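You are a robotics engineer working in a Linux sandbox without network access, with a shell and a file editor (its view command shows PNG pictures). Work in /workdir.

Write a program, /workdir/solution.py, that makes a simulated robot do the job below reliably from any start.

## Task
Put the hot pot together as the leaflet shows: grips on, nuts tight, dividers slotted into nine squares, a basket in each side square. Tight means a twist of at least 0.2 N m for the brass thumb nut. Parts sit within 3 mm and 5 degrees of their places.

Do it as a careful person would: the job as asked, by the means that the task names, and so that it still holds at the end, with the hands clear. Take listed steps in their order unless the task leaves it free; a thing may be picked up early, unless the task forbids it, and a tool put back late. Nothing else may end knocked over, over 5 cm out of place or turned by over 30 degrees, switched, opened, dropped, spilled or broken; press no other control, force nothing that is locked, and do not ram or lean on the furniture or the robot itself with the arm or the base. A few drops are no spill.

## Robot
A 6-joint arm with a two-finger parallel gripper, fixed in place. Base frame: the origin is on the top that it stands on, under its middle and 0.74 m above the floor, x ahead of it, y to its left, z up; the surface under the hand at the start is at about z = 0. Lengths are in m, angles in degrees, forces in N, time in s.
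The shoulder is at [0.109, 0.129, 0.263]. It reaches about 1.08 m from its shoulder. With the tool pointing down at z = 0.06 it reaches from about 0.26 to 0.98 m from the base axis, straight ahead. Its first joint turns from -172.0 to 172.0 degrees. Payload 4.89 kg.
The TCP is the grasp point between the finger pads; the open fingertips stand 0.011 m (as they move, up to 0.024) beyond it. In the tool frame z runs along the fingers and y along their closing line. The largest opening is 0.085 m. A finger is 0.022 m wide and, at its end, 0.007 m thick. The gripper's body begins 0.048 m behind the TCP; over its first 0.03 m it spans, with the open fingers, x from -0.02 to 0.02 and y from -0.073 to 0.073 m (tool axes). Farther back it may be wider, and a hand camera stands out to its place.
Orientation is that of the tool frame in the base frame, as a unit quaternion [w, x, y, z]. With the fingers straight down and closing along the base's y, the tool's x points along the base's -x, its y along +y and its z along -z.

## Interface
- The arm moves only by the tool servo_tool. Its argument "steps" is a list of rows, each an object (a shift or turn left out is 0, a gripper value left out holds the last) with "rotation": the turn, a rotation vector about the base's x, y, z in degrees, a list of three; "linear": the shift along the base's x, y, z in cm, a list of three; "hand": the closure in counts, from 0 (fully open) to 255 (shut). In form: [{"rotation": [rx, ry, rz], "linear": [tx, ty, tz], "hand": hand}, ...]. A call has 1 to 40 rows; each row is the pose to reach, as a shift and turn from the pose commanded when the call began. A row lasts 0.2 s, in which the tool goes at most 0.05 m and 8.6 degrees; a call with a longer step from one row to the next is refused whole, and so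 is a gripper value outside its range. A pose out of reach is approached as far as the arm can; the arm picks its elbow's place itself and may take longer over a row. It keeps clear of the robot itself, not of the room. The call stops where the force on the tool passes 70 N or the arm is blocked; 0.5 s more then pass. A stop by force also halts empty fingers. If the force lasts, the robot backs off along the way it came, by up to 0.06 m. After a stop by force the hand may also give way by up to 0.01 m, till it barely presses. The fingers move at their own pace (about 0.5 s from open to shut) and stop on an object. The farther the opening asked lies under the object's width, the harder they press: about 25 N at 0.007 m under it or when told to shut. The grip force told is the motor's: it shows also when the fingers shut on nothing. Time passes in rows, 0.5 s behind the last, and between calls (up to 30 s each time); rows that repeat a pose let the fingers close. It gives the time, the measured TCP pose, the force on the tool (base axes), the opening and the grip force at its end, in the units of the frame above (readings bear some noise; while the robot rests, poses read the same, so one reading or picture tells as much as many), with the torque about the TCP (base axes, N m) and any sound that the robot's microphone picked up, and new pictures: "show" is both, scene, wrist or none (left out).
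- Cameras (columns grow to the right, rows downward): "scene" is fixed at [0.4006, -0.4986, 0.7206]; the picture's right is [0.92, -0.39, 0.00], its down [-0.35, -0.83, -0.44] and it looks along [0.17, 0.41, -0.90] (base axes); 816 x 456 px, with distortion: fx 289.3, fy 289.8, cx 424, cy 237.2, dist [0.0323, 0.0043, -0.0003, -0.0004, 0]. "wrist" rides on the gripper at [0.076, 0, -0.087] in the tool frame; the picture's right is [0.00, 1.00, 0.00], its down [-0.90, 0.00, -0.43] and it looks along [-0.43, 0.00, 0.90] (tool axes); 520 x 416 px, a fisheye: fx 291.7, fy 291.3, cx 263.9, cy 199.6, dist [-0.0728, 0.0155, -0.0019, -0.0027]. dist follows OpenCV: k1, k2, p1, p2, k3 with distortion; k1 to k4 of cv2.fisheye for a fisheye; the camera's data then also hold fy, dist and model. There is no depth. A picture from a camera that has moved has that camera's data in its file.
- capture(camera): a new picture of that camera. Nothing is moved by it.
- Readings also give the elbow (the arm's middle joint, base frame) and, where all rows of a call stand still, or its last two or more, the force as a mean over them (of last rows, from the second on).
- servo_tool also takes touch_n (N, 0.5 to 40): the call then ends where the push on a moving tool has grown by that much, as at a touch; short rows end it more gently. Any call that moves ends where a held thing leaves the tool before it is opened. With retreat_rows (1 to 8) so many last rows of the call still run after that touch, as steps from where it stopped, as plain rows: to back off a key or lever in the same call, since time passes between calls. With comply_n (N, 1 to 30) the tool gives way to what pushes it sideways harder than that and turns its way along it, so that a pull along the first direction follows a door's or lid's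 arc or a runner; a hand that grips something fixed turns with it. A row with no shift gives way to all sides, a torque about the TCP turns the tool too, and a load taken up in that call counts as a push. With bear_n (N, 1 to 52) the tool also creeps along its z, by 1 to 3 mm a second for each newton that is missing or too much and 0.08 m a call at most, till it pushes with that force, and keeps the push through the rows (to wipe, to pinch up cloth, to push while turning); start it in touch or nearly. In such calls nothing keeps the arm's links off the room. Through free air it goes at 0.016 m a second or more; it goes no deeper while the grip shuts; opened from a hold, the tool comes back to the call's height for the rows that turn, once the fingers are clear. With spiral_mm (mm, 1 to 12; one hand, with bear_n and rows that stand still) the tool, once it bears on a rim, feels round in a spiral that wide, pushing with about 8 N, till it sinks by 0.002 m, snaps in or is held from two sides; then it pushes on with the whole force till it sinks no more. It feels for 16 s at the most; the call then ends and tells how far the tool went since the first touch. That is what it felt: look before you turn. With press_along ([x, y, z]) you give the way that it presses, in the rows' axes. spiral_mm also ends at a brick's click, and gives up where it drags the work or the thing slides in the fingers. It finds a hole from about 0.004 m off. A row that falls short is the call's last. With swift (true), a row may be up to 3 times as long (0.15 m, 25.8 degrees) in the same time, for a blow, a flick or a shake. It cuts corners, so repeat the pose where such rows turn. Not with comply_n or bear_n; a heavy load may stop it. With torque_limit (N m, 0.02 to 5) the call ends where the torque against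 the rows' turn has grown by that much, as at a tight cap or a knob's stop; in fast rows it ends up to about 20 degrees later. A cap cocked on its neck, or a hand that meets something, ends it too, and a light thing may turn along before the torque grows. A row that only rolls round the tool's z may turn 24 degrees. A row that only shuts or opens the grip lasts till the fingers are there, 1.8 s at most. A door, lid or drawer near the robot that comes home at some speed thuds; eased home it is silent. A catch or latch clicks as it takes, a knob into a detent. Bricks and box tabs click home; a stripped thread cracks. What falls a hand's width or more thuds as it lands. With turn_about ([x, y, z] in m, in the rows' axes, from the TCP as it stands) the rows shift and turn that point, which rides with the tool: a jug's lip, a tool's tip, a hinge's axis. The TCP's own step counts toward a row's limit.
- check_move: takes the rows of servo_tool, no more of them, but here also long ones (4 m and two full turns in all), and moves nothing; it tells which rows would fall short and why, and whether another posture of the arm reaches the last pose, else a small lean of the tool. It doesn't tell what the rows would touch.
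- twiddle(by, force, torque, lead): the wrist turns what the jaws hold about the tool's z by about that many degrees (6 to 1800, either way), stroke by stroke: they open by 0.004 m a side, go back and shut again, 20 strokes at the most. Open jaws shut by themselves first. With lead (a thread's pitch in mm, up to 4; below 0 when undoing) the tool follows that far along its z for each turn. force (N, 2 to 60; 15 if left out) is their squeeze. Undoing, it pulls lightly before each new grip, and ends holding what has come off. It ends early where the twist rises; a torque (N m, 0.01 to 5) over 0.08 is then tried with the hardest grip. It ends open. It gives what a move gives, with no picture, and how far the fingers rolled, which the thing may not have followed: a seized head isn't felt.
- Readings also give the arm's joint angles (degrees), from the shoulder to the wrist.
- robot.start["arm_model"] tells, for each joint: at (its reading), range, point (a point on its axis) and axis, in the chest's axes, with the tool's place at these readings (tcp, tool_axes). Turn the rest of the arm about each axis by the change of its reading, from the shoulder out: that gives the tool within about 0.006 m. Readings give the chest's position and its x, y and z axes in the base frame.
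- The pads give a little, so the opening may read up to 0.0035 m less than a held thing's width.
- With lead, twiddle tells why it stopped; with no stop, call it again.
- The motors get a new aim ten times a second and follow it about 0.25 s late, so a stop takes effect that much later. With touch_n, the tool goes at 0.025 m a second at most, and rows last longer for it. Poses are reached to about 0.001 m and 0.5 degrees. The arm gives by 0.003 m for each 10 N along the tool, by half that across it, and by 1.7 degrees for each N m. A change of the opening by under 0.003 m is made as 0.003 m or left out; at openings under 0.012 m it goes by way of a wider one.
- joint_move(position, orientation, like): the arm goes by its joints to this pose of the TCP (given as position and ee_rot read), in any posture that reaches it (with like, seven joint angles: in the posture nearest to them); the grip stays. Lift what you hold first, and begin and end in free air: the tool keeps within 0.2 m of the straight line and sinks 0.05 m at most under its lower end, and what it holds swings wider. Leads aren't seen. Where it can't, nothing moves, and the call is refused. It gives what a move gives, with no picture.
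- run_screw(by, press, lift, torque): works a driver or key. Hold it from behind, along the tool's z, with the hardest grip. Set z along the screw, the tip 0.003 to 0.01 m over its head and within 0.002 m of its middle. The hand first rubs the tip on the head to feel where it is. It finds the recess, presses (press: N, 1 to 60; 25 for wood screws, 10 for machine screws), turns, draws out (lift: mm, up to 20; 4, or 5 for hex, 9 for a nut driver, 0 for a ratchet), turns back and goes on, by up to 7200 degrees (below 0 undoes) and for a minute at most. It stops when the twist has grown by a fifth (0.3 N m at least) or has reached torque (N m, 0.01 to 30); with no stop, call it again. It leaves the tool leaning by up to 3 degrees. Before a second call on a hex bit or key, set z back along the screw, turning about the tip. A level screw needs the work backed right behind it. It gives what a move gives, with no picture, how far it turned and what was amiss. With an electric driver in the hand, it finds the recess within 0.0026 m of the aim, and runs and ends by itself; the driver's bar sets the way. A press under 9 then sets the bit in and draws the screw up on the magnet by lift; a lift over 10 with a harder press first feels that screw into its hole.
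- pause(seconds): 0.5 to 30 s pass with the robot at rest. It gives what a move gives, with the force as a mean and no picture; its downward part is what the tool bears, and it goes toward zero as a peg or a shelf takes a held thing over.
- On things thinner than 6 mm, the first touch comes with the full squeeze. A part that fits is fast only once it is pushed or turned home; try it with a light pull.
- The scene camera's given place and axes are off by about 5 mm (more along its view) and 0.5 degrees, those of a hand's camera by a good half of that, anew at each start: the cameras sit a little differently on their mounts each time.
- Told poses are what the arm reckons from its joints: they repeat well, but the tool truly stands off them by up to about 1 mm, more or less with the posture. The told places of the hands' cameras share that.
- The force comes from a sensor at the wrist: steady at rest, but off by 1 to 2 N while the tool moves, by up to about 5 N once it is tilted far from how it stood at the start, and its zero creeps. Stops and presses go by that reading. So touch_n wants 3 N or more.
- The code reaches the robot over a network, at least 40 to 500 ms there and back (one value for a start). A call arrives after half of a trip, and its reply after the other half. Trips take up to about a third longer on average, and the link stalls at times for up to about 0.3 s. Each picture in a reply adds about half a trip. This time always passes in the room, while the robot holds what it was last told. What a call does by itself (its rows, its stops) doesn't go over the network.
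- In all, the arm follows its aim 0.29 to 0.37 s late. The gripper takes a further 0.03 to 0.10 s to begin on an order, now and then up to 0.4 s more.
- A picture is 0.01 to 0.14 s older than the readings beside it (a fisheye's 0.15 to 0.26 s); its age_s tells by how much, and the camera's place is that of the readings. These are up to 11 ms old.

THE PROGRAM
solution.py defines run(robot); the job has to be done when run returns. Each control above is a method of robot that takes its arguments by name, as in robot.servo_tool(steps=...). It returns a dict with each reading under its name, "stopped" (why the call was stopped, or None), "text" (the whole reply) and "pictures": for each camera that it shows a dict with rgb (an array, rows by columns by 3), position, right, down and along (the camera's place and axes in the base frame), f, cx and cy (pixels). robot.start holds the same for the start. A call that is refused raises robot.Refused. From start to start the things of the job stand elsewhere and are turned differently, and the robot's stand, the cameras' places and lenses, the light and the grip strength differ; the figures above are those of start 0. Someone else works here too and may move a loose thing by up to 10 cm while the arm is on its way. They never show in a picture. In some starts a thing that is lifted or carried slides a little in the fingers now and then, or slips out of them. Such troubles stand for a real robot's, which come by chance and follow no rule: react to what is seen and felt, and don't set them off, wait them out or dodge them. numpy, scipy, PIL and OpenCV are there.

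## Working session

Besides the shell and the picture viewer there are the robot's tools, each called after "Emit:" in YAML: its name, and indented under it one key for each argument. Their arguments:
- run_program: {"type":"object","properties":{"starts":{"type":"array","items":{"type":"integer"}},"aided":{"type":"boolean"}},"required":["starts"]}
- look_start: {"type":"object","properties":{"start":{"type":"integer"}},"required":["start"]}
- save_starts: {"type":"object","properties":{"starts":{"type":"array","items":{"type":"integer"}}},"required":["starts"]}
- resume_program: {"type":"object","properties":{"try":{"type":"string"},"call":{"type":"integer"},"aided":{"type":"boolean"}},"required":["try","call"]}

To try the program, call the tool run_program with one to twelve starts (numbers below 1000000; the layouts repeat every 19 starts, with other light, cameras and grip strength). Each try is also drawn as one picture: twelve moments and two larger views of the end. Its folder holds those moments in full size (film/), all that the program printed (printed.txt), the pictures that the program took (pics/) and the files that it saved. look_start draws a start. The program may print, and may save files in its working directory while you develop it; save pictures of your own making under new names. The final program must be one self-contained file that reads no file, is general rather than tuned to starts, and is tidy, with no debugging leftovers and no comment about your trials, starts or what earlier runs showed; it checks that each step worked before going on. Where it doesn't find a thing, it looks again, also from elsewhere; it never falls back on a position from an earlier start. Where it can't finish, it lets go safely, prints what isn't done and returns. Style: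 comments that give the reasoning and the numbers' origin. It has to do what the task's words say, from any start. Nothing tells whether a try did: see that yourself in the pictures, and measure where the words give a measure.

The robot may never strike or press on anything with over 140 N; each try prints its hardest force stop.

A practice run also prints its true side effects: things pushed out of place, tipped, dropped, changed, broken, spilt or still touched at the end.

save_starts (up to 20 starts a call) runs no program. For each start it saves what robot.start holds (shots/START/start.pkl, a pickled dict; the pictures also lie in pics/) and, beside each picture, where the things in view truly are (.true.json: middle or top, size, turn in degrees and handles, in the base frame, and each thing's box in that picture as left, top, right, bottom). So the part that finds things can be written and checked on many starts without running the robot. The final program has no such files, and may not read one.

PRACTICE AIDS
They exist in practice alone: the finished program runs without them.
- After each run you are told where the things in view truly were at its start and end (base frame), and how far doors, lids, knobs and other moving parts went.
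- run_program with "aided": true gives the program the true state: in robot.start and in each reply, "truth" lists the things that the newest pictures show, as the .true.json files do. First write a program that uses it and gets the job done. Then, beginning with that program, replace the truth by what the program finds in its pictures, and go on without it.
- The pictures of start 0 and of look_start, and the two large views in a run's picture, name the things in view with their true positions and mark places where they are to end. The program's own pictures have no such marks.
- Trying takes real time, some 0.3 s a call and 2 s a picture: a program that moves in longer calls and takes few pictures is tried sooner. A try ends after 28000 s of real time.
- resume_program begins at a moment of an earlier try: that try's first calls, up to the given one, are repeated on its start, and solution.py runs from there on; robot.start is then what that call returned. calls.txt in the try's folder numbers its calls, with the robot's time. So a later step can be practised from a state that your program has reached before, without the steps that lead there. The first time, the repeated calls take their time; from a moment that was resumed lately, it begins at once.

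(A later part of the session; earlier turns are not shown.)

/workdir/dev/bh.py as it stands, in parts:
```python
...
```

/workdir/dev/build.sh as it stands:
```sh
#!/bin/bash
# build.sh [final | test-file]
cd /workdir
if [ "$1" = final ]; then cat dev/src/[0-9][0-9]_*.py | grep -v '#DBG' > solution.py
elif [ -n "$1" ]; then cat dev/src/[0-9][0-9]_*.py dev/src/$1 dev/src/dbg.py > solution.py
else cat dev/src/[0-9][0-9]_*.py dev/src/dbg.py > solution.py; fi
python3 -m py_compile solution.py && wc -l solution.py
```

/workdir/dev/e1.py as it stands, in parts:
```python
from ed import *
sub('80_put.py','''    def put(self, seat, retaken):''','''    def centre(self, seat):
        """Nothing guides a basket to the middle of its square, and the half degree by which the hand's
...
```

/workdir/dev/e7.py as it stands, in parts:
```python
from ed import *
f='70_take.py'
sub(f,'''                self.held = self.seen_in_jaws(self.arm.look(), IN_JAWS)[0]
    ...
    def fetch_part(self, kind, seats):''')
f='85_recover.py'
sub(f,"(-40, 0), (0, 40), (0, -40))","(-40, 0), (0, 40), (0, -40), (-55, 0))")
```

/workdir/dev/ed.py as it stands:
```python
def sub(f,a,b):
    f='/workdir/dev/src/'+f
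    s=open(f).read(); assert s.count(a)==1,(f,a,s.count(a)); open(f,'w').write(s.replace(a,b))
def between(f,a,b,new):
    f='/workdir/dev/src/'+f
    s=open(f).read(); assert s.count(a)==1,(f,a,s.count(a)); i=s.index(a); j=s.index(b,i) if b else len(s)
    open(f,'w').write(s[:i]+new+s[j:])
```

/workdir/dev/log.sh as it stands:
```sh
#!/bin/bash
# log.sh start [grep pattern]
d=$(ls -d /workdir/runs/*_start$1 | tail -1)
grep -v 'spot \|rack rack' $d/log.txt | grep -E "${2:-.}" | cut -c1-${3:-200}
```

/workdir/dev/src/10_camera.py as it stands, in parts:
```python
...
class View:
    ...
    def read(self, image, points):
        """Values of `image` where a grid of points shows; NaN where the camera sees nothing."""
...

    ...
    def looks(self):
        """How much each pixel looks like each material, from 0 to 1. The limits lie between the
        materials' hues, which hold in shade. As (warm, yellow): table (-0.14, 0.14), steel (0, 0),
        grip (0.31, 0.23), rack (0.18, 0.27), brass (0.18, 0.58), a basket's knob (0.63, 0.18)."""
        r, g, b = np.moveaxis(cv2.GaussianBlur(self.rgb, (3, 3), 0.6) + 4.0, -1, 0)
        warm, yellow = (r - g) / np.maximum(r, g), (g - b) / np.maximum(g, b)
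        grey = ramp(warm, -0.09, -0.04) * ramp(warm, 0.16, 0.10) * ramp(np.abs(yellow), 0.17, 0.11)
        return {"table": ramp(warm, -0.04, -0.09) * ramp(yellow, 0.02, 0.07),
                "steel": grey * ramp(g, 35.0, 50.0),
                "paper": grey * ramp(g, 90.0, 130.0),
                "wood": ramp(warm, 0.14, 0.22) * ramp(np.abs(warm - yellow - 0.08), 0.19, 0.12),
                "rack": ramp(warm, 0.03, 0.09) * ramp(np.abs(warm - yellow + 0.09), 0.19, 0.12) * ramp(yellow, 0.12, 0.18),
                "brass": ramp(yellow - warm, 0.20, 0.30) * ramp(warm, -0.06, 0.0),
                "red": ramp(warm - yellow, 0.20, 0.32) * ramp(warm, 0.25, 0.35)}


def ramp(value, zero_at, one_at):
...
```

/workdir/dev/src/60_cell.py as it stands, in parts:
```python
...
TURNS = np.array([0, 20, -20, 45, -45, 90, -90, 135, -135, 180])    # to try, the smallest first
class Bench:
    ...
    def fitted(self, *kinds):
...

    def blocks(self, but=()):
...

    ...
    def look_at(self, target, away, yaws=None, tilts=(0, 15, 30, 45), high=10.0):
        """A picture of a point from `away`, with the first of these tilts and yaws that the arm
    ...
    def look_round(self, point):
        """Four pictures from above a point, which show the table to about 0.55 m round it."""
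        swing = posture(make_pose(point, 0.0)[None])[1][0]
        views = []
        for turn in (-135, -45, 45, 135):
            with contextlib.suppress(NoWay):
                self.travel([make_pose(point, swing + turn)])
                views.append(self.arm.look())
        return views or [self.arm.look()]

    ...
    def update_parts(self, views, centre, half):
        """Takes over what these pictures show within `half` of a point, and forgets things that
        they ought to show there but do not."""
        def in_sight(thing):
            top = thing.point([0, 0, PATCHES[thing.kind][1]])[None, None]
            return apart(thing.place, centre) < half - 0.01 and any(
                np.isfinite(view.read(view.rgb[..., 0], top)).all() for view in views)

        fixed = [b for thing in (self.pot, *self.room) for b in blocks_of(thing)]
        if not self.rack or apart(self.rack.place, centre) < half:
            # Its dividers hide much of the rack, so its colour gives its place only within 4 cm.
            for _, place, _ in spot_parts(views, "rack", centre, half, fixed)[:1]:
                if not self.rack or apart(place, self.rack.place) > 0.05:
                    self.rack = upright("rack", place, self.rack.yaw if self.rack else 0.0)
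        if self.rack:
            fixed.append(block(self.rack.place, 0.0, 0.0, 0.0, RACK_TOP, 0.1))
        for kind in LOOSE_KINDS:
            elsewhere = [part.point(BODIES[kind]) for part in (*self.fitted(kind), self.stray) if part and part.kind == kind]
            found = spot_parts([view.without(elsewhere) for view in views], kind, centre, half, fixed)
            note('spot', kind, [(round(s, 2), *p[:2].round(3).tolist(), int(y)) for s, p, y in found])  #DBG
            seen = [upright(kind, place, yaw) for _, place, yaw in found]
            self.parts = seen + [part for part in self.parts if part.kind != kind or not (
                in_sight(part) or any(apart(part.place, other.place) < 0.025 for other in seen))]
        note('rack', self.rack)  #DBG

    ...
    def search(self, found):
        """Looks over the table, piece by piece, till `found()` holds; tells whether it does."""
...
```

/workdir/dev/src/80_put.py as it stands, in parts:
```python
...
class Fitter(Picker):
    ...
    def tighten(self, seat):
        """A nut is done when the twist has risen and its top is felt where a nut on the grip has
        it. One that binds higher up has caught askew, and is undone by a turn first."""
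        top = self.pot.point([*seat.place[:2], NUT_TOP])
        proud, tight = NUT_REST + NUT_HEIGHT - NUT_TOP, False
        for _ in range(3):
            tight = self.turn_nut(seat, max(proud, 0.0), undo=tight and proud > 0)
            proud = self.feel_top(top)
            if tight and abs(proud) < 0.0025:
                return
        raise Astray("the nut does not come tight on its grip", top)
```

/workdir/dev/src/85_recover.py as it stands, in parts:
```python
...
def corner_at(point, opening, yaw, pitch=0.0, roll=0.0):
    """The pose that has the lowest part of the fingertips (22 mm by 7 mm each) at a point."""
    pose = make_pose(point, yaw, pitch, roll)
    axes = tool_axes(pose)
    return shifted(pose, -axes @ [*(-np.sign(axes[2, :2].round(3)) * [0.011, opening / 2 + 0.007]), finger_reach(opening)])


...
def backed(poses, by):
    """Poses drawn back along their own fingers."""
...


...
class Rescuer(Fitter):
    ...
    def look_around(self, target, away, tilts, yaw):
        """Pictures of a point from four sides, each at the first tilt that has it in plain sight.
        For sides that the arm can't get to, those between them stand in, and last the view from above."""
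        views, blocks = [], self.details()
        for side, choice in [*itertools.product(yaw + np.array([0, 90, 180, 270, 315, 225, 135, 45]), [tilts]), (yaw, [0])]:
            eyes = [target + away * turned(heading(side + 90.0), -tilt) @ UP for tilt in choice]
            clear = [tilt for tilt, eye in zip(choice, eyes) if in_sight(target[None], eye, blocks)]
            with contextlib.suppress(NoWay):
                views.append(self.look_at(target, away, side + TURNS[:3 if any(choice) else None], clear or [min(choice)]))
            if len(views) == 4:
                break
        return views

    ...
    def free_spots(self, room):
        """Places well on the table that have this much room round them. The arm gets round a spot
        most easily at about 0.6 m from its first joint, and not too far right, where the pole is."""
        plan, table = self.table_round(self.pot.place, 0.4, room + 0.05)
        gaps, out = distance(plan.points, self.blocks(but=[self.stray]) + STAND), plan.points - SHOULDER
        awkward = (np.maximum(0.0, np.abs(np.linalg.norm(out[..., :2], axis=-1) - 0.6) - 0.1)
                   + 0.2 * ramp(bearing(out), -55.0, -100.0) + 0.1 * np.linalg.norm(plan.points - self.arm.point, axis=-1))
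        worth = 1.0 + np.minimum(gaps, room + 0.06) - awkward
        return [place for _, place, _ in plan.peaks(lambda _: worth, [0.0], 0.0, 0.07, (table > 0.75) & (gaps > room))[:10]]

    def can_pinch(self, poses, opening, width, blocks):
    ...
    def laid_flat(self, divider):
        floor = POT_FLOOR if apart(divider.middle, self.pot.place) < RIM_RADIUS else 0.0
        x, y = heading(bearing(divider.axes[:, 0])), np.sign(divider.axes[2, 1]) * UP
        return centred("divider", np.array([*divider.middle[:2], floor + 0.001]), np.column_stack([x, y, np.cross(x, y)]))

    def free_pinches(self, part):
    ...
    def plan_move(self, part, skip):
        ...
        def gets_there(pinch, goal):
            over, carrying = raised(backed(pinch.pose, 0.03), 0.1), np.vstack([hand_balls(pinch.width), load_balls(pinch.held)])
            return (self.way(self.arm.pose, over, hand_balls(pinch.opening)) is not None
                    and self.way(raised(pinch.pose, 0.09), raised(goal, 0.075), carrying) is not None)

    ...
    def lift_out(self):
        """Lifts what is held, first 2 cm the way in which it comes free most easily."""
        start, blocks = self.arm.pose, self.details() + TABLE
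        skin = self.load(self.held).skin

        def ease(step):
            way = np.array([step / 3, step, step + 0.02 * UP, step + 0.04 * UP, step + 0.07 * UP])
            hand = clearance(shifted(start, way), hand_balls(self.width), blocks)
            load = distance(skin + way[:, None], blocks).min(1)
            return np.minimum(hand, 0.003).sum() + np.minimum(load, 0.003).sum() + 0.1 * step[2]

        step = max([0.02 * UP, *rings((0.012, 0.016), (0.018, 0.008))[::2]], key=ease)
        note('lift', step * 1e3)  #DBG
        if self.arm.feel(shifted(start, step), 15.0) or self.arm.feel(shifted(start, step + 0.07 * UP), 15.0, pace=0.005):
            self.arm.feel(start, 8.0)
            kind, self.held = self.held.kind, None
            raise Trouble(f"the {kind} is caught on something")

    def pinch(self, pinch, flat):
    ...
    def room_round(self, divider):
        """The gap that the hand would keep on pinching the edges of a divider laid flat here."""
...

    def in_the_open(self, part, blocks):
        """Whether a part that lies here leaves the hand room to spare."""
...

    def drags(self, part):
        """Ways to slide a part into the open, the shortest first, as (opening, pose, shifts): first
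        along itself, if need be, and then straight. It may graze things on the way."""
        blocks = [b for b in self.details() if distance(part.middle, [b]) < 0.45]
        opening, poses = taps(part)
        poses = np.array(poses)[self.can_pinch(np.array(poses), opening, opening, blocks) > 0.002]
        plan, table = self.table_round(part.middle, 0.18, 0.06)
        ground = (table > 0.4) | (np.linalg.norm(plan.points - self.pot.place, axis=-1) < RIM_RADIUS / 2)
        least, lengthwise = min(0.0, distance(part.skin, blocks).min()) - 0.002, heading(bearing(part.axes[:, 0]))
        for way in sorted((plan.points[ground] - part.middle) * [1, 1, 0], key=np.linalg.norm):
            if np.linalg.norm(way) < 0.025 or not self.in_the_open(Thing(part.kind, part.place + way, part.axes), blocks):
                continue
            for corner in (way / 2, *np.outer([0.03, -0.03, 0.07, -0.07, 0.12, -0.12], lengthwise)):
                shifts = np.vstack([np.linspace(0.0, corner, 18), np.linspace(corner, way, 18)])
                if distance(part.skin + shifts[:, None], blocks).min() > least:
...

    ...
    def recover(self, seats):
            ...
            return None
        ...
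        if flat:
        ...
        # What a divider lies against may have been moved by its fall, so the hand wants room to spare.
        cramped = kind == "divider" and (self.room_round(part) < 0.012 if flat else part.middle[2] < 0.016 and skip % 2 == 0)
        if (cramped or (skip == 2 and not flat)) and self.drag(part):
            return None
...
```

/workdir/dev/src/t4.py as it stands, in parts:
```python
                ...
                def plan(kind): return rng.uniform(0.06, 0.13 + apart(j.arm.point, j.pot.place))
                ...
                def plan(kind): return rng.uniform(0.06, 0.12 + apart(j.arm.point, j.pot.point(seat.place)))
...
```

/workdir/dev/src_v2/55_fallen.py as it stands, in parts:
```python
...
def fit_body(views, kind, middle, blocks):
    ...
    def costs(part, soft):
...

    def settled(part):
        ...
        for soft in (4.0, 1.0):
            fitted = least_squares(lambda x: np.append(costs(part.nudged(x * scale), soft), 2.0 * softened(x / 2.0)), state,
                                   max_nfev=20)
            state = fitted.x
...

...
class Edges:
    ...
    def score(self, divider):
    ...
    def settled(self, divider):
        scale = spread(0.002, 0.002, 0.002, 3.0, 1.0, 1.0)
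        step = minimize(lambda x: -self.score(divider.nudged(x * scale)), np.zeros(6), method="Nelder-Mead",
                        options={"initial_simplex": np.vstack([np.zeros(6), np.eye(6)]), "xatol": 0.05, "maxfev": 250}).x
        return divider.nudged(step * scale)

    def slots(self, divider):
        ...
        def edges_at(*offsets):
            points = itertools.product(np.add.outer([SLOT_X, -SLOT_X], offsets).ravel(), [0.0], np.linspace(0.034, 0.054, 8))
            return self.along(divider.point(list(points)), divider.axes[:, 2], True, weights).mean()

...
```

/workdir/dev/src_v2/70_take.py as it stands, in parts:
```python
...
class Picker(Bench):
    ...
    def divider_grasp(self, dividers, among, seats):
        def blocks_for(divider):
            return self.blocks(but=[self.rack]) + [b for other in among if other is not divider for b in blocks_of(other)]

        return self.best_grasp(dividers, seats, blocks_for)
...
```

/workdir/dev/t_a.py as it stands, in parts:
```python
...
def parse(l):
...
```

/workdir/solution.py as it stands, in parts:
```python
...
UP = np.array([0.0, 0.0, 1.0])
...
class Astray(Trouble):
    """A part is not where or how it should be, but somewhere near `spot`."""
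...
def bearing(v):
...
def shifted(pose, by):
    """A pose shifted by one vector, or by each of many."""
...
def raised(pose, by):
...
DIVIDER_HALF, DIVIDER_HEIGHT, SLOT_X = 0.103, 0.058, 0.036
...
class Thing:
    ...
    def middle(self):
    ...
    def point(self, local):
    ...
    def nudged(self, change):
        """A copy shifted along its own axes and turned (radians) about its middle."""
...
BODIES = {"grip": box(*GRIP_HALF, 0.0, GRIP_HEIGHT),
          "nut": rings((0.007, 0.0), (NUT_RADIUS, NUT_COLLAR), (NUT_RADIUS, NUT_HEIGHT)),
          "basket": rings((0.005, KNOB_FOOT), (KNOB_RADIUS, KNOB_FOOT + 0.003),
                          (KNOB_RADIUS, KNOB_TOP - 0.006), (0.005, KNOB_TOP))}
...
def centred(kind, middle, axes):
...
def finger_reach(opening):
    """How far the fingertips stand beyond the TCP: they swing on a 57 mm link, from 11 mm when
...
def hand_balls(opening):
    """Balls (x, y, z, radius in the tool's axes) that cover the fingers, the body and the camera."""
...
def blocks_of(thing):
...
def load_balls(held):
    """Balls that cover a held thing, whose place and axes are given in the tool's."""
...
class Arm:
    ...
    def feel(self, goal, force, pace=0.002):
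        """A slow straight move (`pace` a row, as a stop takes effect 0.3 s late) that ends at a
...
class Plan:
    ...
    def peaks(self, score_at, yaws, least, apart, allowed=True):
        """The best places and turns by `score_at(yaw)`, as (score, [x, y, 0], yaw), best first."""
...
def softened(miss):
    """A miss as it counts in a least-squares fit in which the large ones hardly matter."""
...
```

View /workdir/runs/061_start110/film.png

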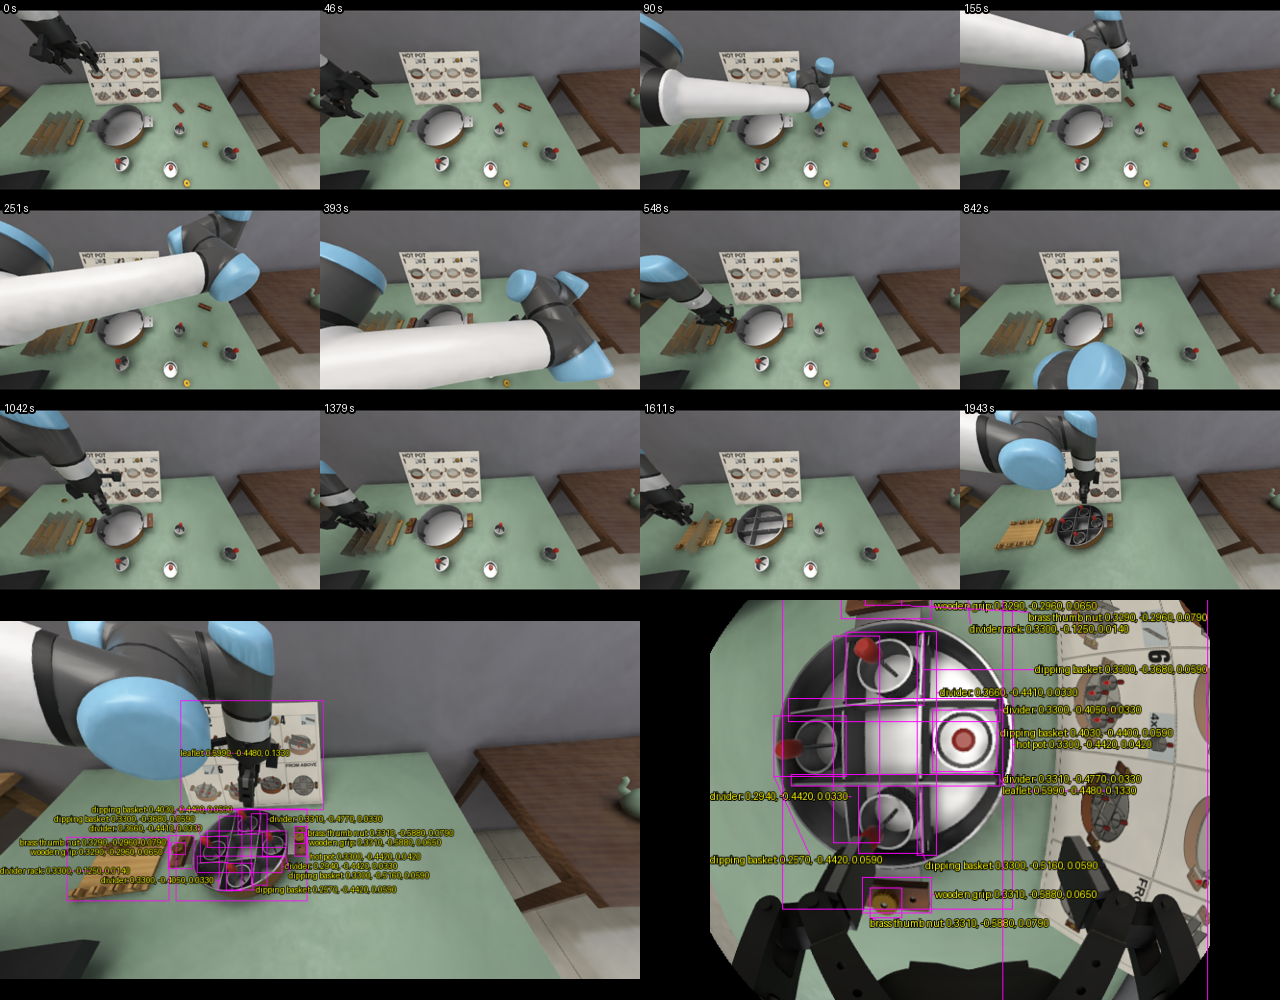

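```bash
cd /workdir/dev; tail -n 30 rect3.py | cut -c1-200; ls -la ../v | head -30; grep -l 'leaflet' *.py | tr '\n' ' '; cat above.py | cut -c1-200 | head -50
```

```text
import sys; sys.path.insert(0,'dev')
from rect2 import *
def rs(st,org,yaw,o,a,b,ra,rb,s=2,gain=1,step=20,cam='scene'):
    d=pickle.load(open(f'shots/{st}/start.pkl','rb')); v=(Scene if cam=='scene' else View)(d['pictures'][cam]); A=Rz(yaw)
    c=np.array(d['position'] if org is None else org)
    U,V=np.meshgrid(np.arange(ra[0],ra[1],1/s),np.arange(rb[1],rb[0],-1/s))
    Xx=(np.array(o)+U[...,None]*np.array(a)+V[...,None]*np.array(b))/1000@A.T+c
    uv=v.project(Xx).astype(np.float32); im=cv2.remap(v.raw[:,:,::-1].copy(),uv[...,0],uv[...,1],cv2.INTER_CUBIC)
    im=np.clip(im*float(gain),0,255).astype(np.uint8)
    for u in range(math.ceil(ra[0]/step)*step,ra[1],step):
        for w in range(math.ceil(rb[0]/step)*step,rb[1],step):
            cv2.circle(im,(int((u-ra[0])*s),int((rb[1]-w)*s)),1,(0,0,255),-1)
        cv2.putText(im,str(u),(int((u-ra[0])*s)-10,12),0,0.35,(255,255,0))
    for w in range(math.ceil(rb[0]/step)*step,rb[1],step): cv2.putText(im,str(w),(0,int((rb[1]-w)*s)+4),0,0.4,(255,255,0))
    cv2.putText(im,str(st),(30,35),0,0.6,(0,255,255)); return im
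if __name__=='__main__':
  grid([rs(0,None,0,[0,0,0],X,Z,(-140,140),(-30,220),gain=1.6),rs(14,None,0,[0,0,0],X,Z,(-140,140),(-30,220),gain=1.6),rs(1,None,0,[0,0,0],X,Z,(-140,140),(-30,220),gain=1.6),
      rs(15,None,0,[0,0,0],Y,Z,(-140,140),(-30,220),gain=1.6),rs(8,None,0,[0,0,0],Y,Z,(-140,140),(-30,220),gain=1.6),rs(3,None,0,[-76,0,0],Y,Z,(-140,140),(-30,220),gain=1.6),
      rs(0,[0,0,0],0,[0,0,100],X,Y,(-250,300),(-250,250),1,1.6,50),rs(2,[0,0,0],0,[0,0,100],X,Y,(-250,300),(-250,250),1,1.6,50),rs(4,[0,0,0],0,[0,0,100],X,Y,(-250,300),(-250,250),1,1.6,50)],3,'v/a.png
  # leaflet corners by triangulation
  v=Scene(pickle.load(open('shots/3/start.pkl','rb'))['pictures']['scene'])
  c=np.array([0.583,-0.55,0]);A=Rz(-83)
  for uv,z in (((235/1.2,35/1.2),0.265),((543/1.2,8/1.2),0.265),((320/1.2,242/1.2),0),((549/1.2,207/1.2),0)):
    print(((v.on_plane(np.array(uv),z)-c)@A).round(3))
total 10716
drwxr-xr-x 2 agent agent    4096 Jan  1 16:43 .
drwxr-xr-x 9 agent agent    4096 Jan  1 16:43 ..
-rw-r--r-- 1 agent agent  564852 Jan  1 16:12 a.png
-rw-r--r-- 1 agent agent  805294 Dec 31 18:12 b.png
-rw-r--r-- 1 agent agent 3030766 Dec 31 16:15 scenes0.png
-rw-r--r-- 1 agent agent 2914869 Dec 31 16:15 scenes1.png
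-rw-r--r-- 1 agent agent 3123873 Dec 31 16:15 scenes2.png
-rw-r--r-- 1 agent agent  516268 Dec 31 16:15 scenes3.png
bd.py be.py bg.py bi.py bj.py bk.py bl.py moved.py plan.py rect3.py rimchk.py t_pot.py t_wall.py t_wall2.py import sys; sys.path.insert(0,'dev')
from cam import *; from tools import *
for f in ('runs/004_start3/above0.pkl','runs/004_start3/above1.pkl'):
    v=View(load(f)[0]); rgb=cv2.resize(v.rgb,None,fx=4,fy=4,interpolation=cv2.INTER_CUBIC)
    r,g,b=rgb[...,0],rgb[...,1],rgb[...,2]
    roi=np.zeros(r.shape,bool); roi[150*4:275*4,190*4:335*4]=1
    def cents(m,w):
        l,n=ndi.label(m&roi); out=[]
        for i in range(1,n+1):
            mm=ndi.binary_fill_holes(l==i)
            if mm.sum()>150: y,x=ndi.center_of_mass(mm); out.append(((x+.5)/4-.5,(y+.5)/4-.5,mm.sum()))
        return np.array(out)
    red=cents((r>1.5*g)&(g<1.15*b),r); yel=cents((g>1.4*b)&(g>0.72*r),r)
    red=red[red[:,2]<900]
    print(red.round(2),yel.round(2))
    def pin(uv): q=v.rays(uv)@v.R; return q[:,:2]/q[:,2:]
    k=pin(red[:,:2]); n=pin(yel[:,:2]); 
    # knobs -> unit cross
    c=k.mean(0); tgt=[]
    for p in k:
        d=p-c; tgt.append([np.sign(d[0]),0] if abs(d[0])>abs(d[1]) else [0,np.sign(d[1])])
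    if len(k)==4:
        H=cv2.getPerspectiveTransform(k.astype(np.float32),np.array(tgt,np.float32))
        m=cv2.perspectiveTransform(n[None].astype(np.float32),H)[0]; print(m,146/np.abs(m[:,0]).mean())
```

```bash
cd /workdir/dev; python3 bh.py | grep -i 'lean' | cut -c1-400; python3 - <<'E'
import glob,re,numpy as np
np.set_printoptions(precision=2,suppress=True)
S=[];F=[];G=[];A=[]
for d in sorted(glob.glob('/workdir/runs/06[01]_start*')):
    L=open(d+'/log.txt').read().split('\n')
    for i,l in enumerate(L):
        m=re.search(r'sits (\w+) ([\d.]+) \[(.*)\]',l)
        if m: (S if m[1]=='basket' else G).append((np.linalg.norm(np.array(m[3].split(),float)[:2]),float(m[2]),d[-8:],l.split()[0]))
        m=re.search(r'foot \[(.*?)\]',l)
        if m and 'foot' not in L[i+1]: F.append(np.linalg.norm(np.array(m[1].split(),float)))
        m=re.search(r'aside ([\d.]+)',l)
for n,X in (('basket',S),('grip',G)):
    a=np.array([x[:2] for x in X]); print(n,len(a),np.percentile(a[:,0],[50,90,99,100]),'share',np.percentile(a[:,1],[0,5,50]),sorted(X)[-3:])
print('foot',np.percentile(F,[50,90,100]))
E
./log.sh 106 'pot pot|spiral|lowered|==' 150 | grep -B3 -A3 -E '\] 0\.2[0-9]+ \[' | head -30; for s in 104 105 110; do ./log.sh $s 'TROUBLE|located|stage|SOUND' 130; done
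```

```text
10 the forearm leant on something, up to # N
5 the wrist leant on something, up to # N
1 the upper arm leant on something, up to # N
the wrist leant on something, up to # N [('022_start38', 450, ', up to 48 N'), ('022_start38', 571, ', up to 44 N'), ('022_start38', 572, ', up to 56 N'), ('022_start38', 573, ', up to 54 N'), ('022_start38', 652, ', up to 52 N')]
the forearm leant on something, up to # N [('043_start8', 153, 'g, up to 6 N'), ('043_start8', 154, ', up to 48 N'), ('043_start8', 155, ', up to 47 N'), ('043_start8', 156, ', up to 38 N'), ('043_start8', 173, ', up to 22 N'), ('043_start8', 174, ', up to 20 N'), ('043_start8', 175, ', up to 20 N'), ('056_start89', 357, 'g, up to 6 N'), ('056_start89', 358, 'g, up to 6 N'), ('056_start89', 359, '
the upper arm leant on something, up to # N [('056_start83', 102, ', up to 10 N')]
basket 177 [0.69 1.32 1.82 1.94] share [0.67 0.86 1.  ] [(np.float64(1.7830591689565436), 1.0, 'start110', '[684'), (np.float64(1.9184629264074926), 1.0, 'start113', '[444'), (np.float64(1.9354586019855862), 0.9444, '_start93', '[357')]
grip 48 [0.56 0.98 1.32 1.42] share [0.8  0.84 0.91] [(np.float64(1.178342199872346), 0.9375, 'start100', '[189'), (np.float64(1.2096418726218103), 0.9453, 'start111', '[59'), (np.float64(1.4157807633952368), 0.8438, 'start109', '[91')]
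foot [0.35 0.48 0.93]
[51 122.9] lowered -0.1024 (0.4 -0.7 1.1)
[54 127.8] == grip False None
[62 152.9] pot pot with one grip[561.2,-169.7,-0.3 yaw 58.97 tilt 0.0,-0.0] 0.9821 [ 0.1345 -0.0988 -0.2541]
[78 196.3] pot pot with one grip[562.9,-168.4,-0.0 yaw 59.23 tilt -0.0,-0.0] 0.2868 [ 1.76  1.35 -0.03]
[80 200.4] pot pot with one grip[561.1,-169.7,0.1 yaw 58.96 tilt 0.0,0.0] 1 [-0.038   0.0135  0.1005]
[82 204.5] pot pot with one grip[562.6,-168.1,-0.0 yaw 59.07 tilt -0.0,-0.0] 0.2482 [ 1.42  1.57 -0.02]
[87 216.6] lowered -0.2032 (-0.3 0.4 -0.3)
[90 221.5] == nut False None
[96 236.2] pot pot with two grips[561.1,-169.5,0.0 yaw 58.86 tilt 0.0,0.0] 0.9973 [-0.0638  0.1593  0.041 ]
[53 154.1]   SOUND (heard: thud)
[53 154.1] TROUBLE it slipped out of the fingers 
[75 225.0] located grip[416.2,-306.6,0.1 yaw -0.66 tilt -0.2,0.0] 0.2047
[123 347.1] TROUBLE the jaws shut to 0.0 mm, which is no grip 
[147 419.9] located grip[557.9,-325.8,0.2 yaw 43.35 tilt 0.3,0.8] 0.8173
[290 1030.5] TROUBLE it slipped out of the fingers 
[347 1195.3] located divider[401.9,80.8,9.3 yaw -97.24 tilt 0.1,0.7] 0.7093
[458 1451.0]   SOUND (heard: thud)
[458 1451.0] TROUBLE it slipped out of the fingers 
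[480 1511.3] located basket[764.0,-308.2,31.6 yaw -10.74 tilt -0.2,-57.3] 92.1
[480 1511.3] stage 0 1030 6
[516 1607.1] located basket[630.2,-413.9,-0.7 yaw -254.99 tilt -2.2,-0.6] 2.284
[44 101.6] TROUBLE the jaws shut to 0.0 mm, which is no grip 
[68 167.3] located grip[491.5,-708.7,-0.1 yaw 29.10 tilt 0.0,0.0] 0.02045
[147 334.9] TROUBLE it slipped out of the fingers 
[171 399.6] located nut[174.9,-763.8,14.6 yaw -134.98 tilt 1.6,-1.2] 178
[171 399.6] stage 1 180 6
[207 492.2] located nut[563.6,8.6,-0.1 yaw -210.00 tilt -0.1,0.0] 0.1399
[272 796.2] TROUBLE it slipped out of the fingers 
[298 868.9] located nut[42.4,-738.9,14.8 yaw -180.00 tilt 0.0,3.6] 176.4
[298 868.9] stage 1 195 6
[333 954.5] located nut[572.2,-15.7,12.5 yaw -30.07 tilt -0.0,57.3] 90.16
[336 960.5] stage 0 328 6
[377 1079.2] located nut[558.8,-31.5,-0.4 yaw 0.00 tilt 0.0,0.0] 4.269e-06
```

```bash
cd /workdir/dev; ./build.sh final; python3 - <<'E'
import ast,re,collections
src=open('/workdir/solution.py').read(); T=ast.parse(src)
uses=collections.Counter()
for n in ast.walk(T):
    if isinstance(n,ast.Name) and isinstance(n.ctx,ast.Load): uses[n.id]+=1
    if isinstance(n,ast.Attribute) and isinstance(n.ctx,ast.Load): uses[n.attr]+=1
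defs=set()
for n in ast.walk(T):
    if isinstance(n,(ast.FunctionDef,ast.ClassDef)): defs.add(n.name)
    if isinstance(n,ast.Name) and isinstance(n.ctx,ast.Store): defs.add(n.id)
    if isinstance(n,ast.Attribute) and isinstance(n.ctx,ast.Store): defs.add(n.attr)
    if isinstance(n,(ast.Import,ast.ImportFrom)): defs|={a.asname or a.name for a in n.names}
print('unused',[d for d in defs if not uses[d]])
for f in ast.walk(T):
    if isinstance(f,ast.FunctionDef):
        loads={n.id for n in ast.walk(f) if isinstance(n,ast.Name) and isinstance(n.ctx,ast.Load)}
        st={n.id for n in ast.walk(f) if isinstance(n,ast.Name) and isinstance(n.ctx,ast.Store)}|{a.arg for a in f.args.args}
        if st-loads-{'_','self'}: print(f.name,st-loads-{'_','self'})
L=src.split('\n'); print(collections.Counter(len(l)//5*5 for l in L if len(l)>110))
for i,l in enumerate(L):
    if re.search(r'\b(note|DBG|truth|trial|debug|open\(|start \d|runs?\b)',l): print(i,l[:140])
    if l.startswith('# ------') and (L[i-1] or L[i-2]): print('spacing',i,l[-20:])
for i,l in enumerate(L):
    if len(l)>120: print(i,len(l),l.strip()[:70])
E
./build.sh
```

```text
2583 solution.py
unused ['run', '_']
Counter({115: 32, 110: 24, 120: 19, 125: 4})
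102 # its x runs along its length; the pot's x runs through both lugs.
1128         """How plainly, in the mean over the pictures, an edge runs through each point that way."""
1924         runs 5.5 mm on a 1 mm thread, after up to a turn to catch it. The stop at 0.25 N m is a
spacing 1960 --------- recovering
2574 def run(robot):
287 123 "rack": ramp(warm, 0.03, 0.09) * ramp(np.abs(warm - yellow + 0.09), 0.
1090 124 fitted = least_squares(lambda x: np.append(costs(part.nudged(x * scale
1199 121 options={"initial_simplex": np.vstack([np.zeros(6), np.eye(6)]), "xato
1207 125 points = itertools.product(np.add.outer([SLOT_X, -SLOT_X], offsets).ra
1409 125 elsewhere = [part.point(BODIES[kind]) for part in (*self.fitted(kind),
1645 122 return self.blocks(but=[self.rack]) + [b for other in among if other i
2016 123 return shifted(pose, -axes @ [*(-np.sign(axes[2, :2].round(3)) * [0.01
2062 124 for side, choice in [*itertools.product(yaw + np.array([0, 90, 180, 27
2066 123 views.append(self.look_at(target, away, side + TURNS[:3 if any(choice)
2126 123 + 0.2 * ramp(bearing(out), -55.0, -100.0) + 0.1 * np.linalg.norm(plan.
2128 124 return [place for _, place, _ in plan.peaks(lambda _: worth, [0.0], 0.
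2146 122 return centred("divider", np.array([*divider.middle[:2], floor + 0.001
2225 128 over, carrying = raised(backed(pinch.pose, 0.03), 0.1), np.vstack([han
2274 122 if self.arm.feel(shifted(start, step), 15.0) or self.arm.feel(shifted(
2320 122 if np.linalg.norm(way) < 0.025 or not self.in_the_open(Thing(part.kind
2448 125 cramped = kind == "divider" and (self.room_round(part) < 0.012 if flat
2690 solution.py
```

```bash
cd /workdir/dev; python3 - <<'E'
exec(open('ed.py').read())
sub('10_camera.py','''                "rack": ramp(warm, 0.03, 0.09) * ramp(np.abs(warm - yellow + 0.09), 0.19, 0.12) * ramp(yellow, 0.12, 0.18),
''','''                "rack": (ramp(warm, 0.03, 0.09) * ramp(np.abs(warm - yellow + 0.09), 0.19, 0.12)
                         * ramp(yellow, 0.12, 0.18)),
''')
sub('55_fallen.py','''least_squares(lambda x: np.append(costs(part.nudged(x * scale), soft), 2.0 * softened(x / 2.0)), state,
                                   max_nfev=20)''','''least_squares(lambda x: np.append(costs(part.nudged(x * scale), soft), 2.0 * softened(x / 2.0)),
                                   state, max_nfev=20)''')
sub('55_fallen.py','''        step = minimize(lambda x: -self.score(divider.nudged(x * scale)), np.zeros(6), method="Nelder-Mead",
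                        options={"initial_simplex": np.vstack([np.zeros(6), np.eye(6)]), "xatol": 0.05, "maxfev": 250}).x
''','''        options = {"initial_simplex": np.vstack([np.zeros(6), np.eye(6)]), "xatol": 0.05, "maxfev": 250}
        step = minimize(lambda x: -self.score(divider.nudged(x * scale)), np.zeros(6), method="Nelder-Mead",
                        options=options).x
''')
sub('55_fallen.py','''            points = itertools.product(np.add.outer([SLOT_X, -SLOT_X], offsets).ravel(), [0.0], np.linspace(0.034, 0.054, 8))
''','''            along = np.add.outer([SLOT_X, -SLOT_X], offsets).ravel()
            points = itertools.product(along, [0.0], np.linspace(0.034, 0.054, 8))
''')
sub('60_cell.py','''            elsewhere = [part.point(BODIES[kind]) for part in (*self.fitted(kind), self.stray) if part and part.kind == kind]
''','''            elsewhere = [part.point(BODIES[kind])
                         for part in (*self.fitted(kind), self.stray) if part and part.kind == kind]
''')
sub('70_take.py','''            return self.blocks(but=[self.rack]) + [b for other in among if other is not divider for b in blocks_of(other)]
''','''            neighbours = [b for other in among if other is not divider for b in blocks_of(other)]
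            return self.blocks(but=[self.rack]) + neighbours
''')
sub('85_recover.py','''    return shifted(pose, -axes @ [*(-np.sign(axes[2, :2].round(3)) * [0.011, opening / 2 + 0.007]), finger_reach(opening)])
''','''    corner = -np.sign(axes[2, :2].round(3)) * [0.011, opening / 2 + 0.007]
    return shifted(pose, -axes @ [*corner, finger_reach(opening)])
''')
sub('85_recover.py','''        for side, choice in [*itertools.product(yaw + np.array([0, 90, 180, 270, 315, 225, 135, 45]), [tilts]), (yaw, [0])]:
''','''        stations = [(yaw + turn, tilts) for turn in (0, 90, 180, 270, 315, 225, 135, 45)]
        for side, choice in [*stations, (yaw, [0])]:
''')
sub('85_recover.py','''            with contextlib.suppress(NoWay):
                views.append(self.look_at(target, away, side + TURNS[:3 if any(choice) else None], clear or [min(choice)]))
''','''            turns = TURNS[:3] if any(choice) else TURNS
            with contextlib.suppress(NoWay):
                views.append(self.look_at(target, away, side + turns, clear or [min(choice)]))
''')
sub('85_recover.py','''                   + 0.2 * ramp(bearing(out), -55.0, -100.0) + 0.1 * np.linalg.norm(plan.points - self.arm.point, axis=-1))
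''','''                   + 0.2 * ramp(bearing(out), -55.0, -100.0)
                   + 0.1 * np.linalg.norm(plan.points - self.arm.point, axis=-1))
''')
sub('85_recover.py','''        return [place for _, place, _ in plan.peaks(lambda _: worth, [0.0], 0.0, 0.07, (table > 0.75) & (gaps > room))[:10]]
''','''        best = plan.peaks(lambda _: worth, [0.0], 0.0, 0.07, (table > 0.75) & (gaps > room))
        return [place for _, place, _ in best[:10]]
''')
sub('85_recover.py','''        return centred("divider", np.array([*divider.middle[:2], floor + 0.001]), np.column_stack([x, y, np.cross(x, y)]))
''','''        middle = np.array([*divider.middle[:2], floor + 0.001])
        return centred("divider", middle, np.column_stack([x, y, np.cross(x, y)]))
''')
sub('85_recover.py','''            over, carrying = raised(backed(pinch.pose, 0.03), 0.1), np.vstack([hand_balls(pinch.width), load_balls(pinch.held)])
''','''            over = raised(backed(pinch.pose, 0.03), 0.1)
            carrying = np.vstack([hand_balls(pinch.width), load_balls(pinch.held)])
''')
sub('85_recover.py','''        if self.arm.feel(shifted(start, step), 15.0) or self.arm.feel(shifted(start, step + 0.07 * UP), 15.0, pace=0.005):
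''','''        out = shifted(start, step)
        if self.arm.feel(out, 15.0) or self.arm.feel(raised(out, 0.07), 15.0, pace=0.005):
''')
sub('85_recover.py','''            if np.linalg.norm(way) < 0.025 or not self.in_the_open(Thing(part.kind, part.place + way, part.axes), blocks):
''','''            there = Thing(part.kind, part.place + way, part.axes)
            if np.linalg.norm(way) < 0.025 or not self.in_the_open(there, blocks):
''')
sub('85_recover.py','''        cramped = kind == "divider" and (self.room_round(part) < 0.012 if flat else part.middle[2] < 0.016 and skip % 2 == 0)
''','''        low = kind == "divider" and part.middle[2] < 0.016
        cramped = self.room_round(part) < 0.012 if flat else low and skip % 2 == 0
''')
sub('80_put.py','''        raise Astray("the nut does not come tight on its grip", top)
''','''        raise Astray("the nut does not come tight on its grip", top)


''')
E
./build.sh final; awk 'length>120' ../solution.py | wc -l; grep -n -B3 '^# ------' ../solution.py | grep -c '^[0-9]*-$'; grep -c '^# ------' ../solution.py; ./build.sh
```

```text
2600 solution.py
0
24
12
2707 solution.py
```

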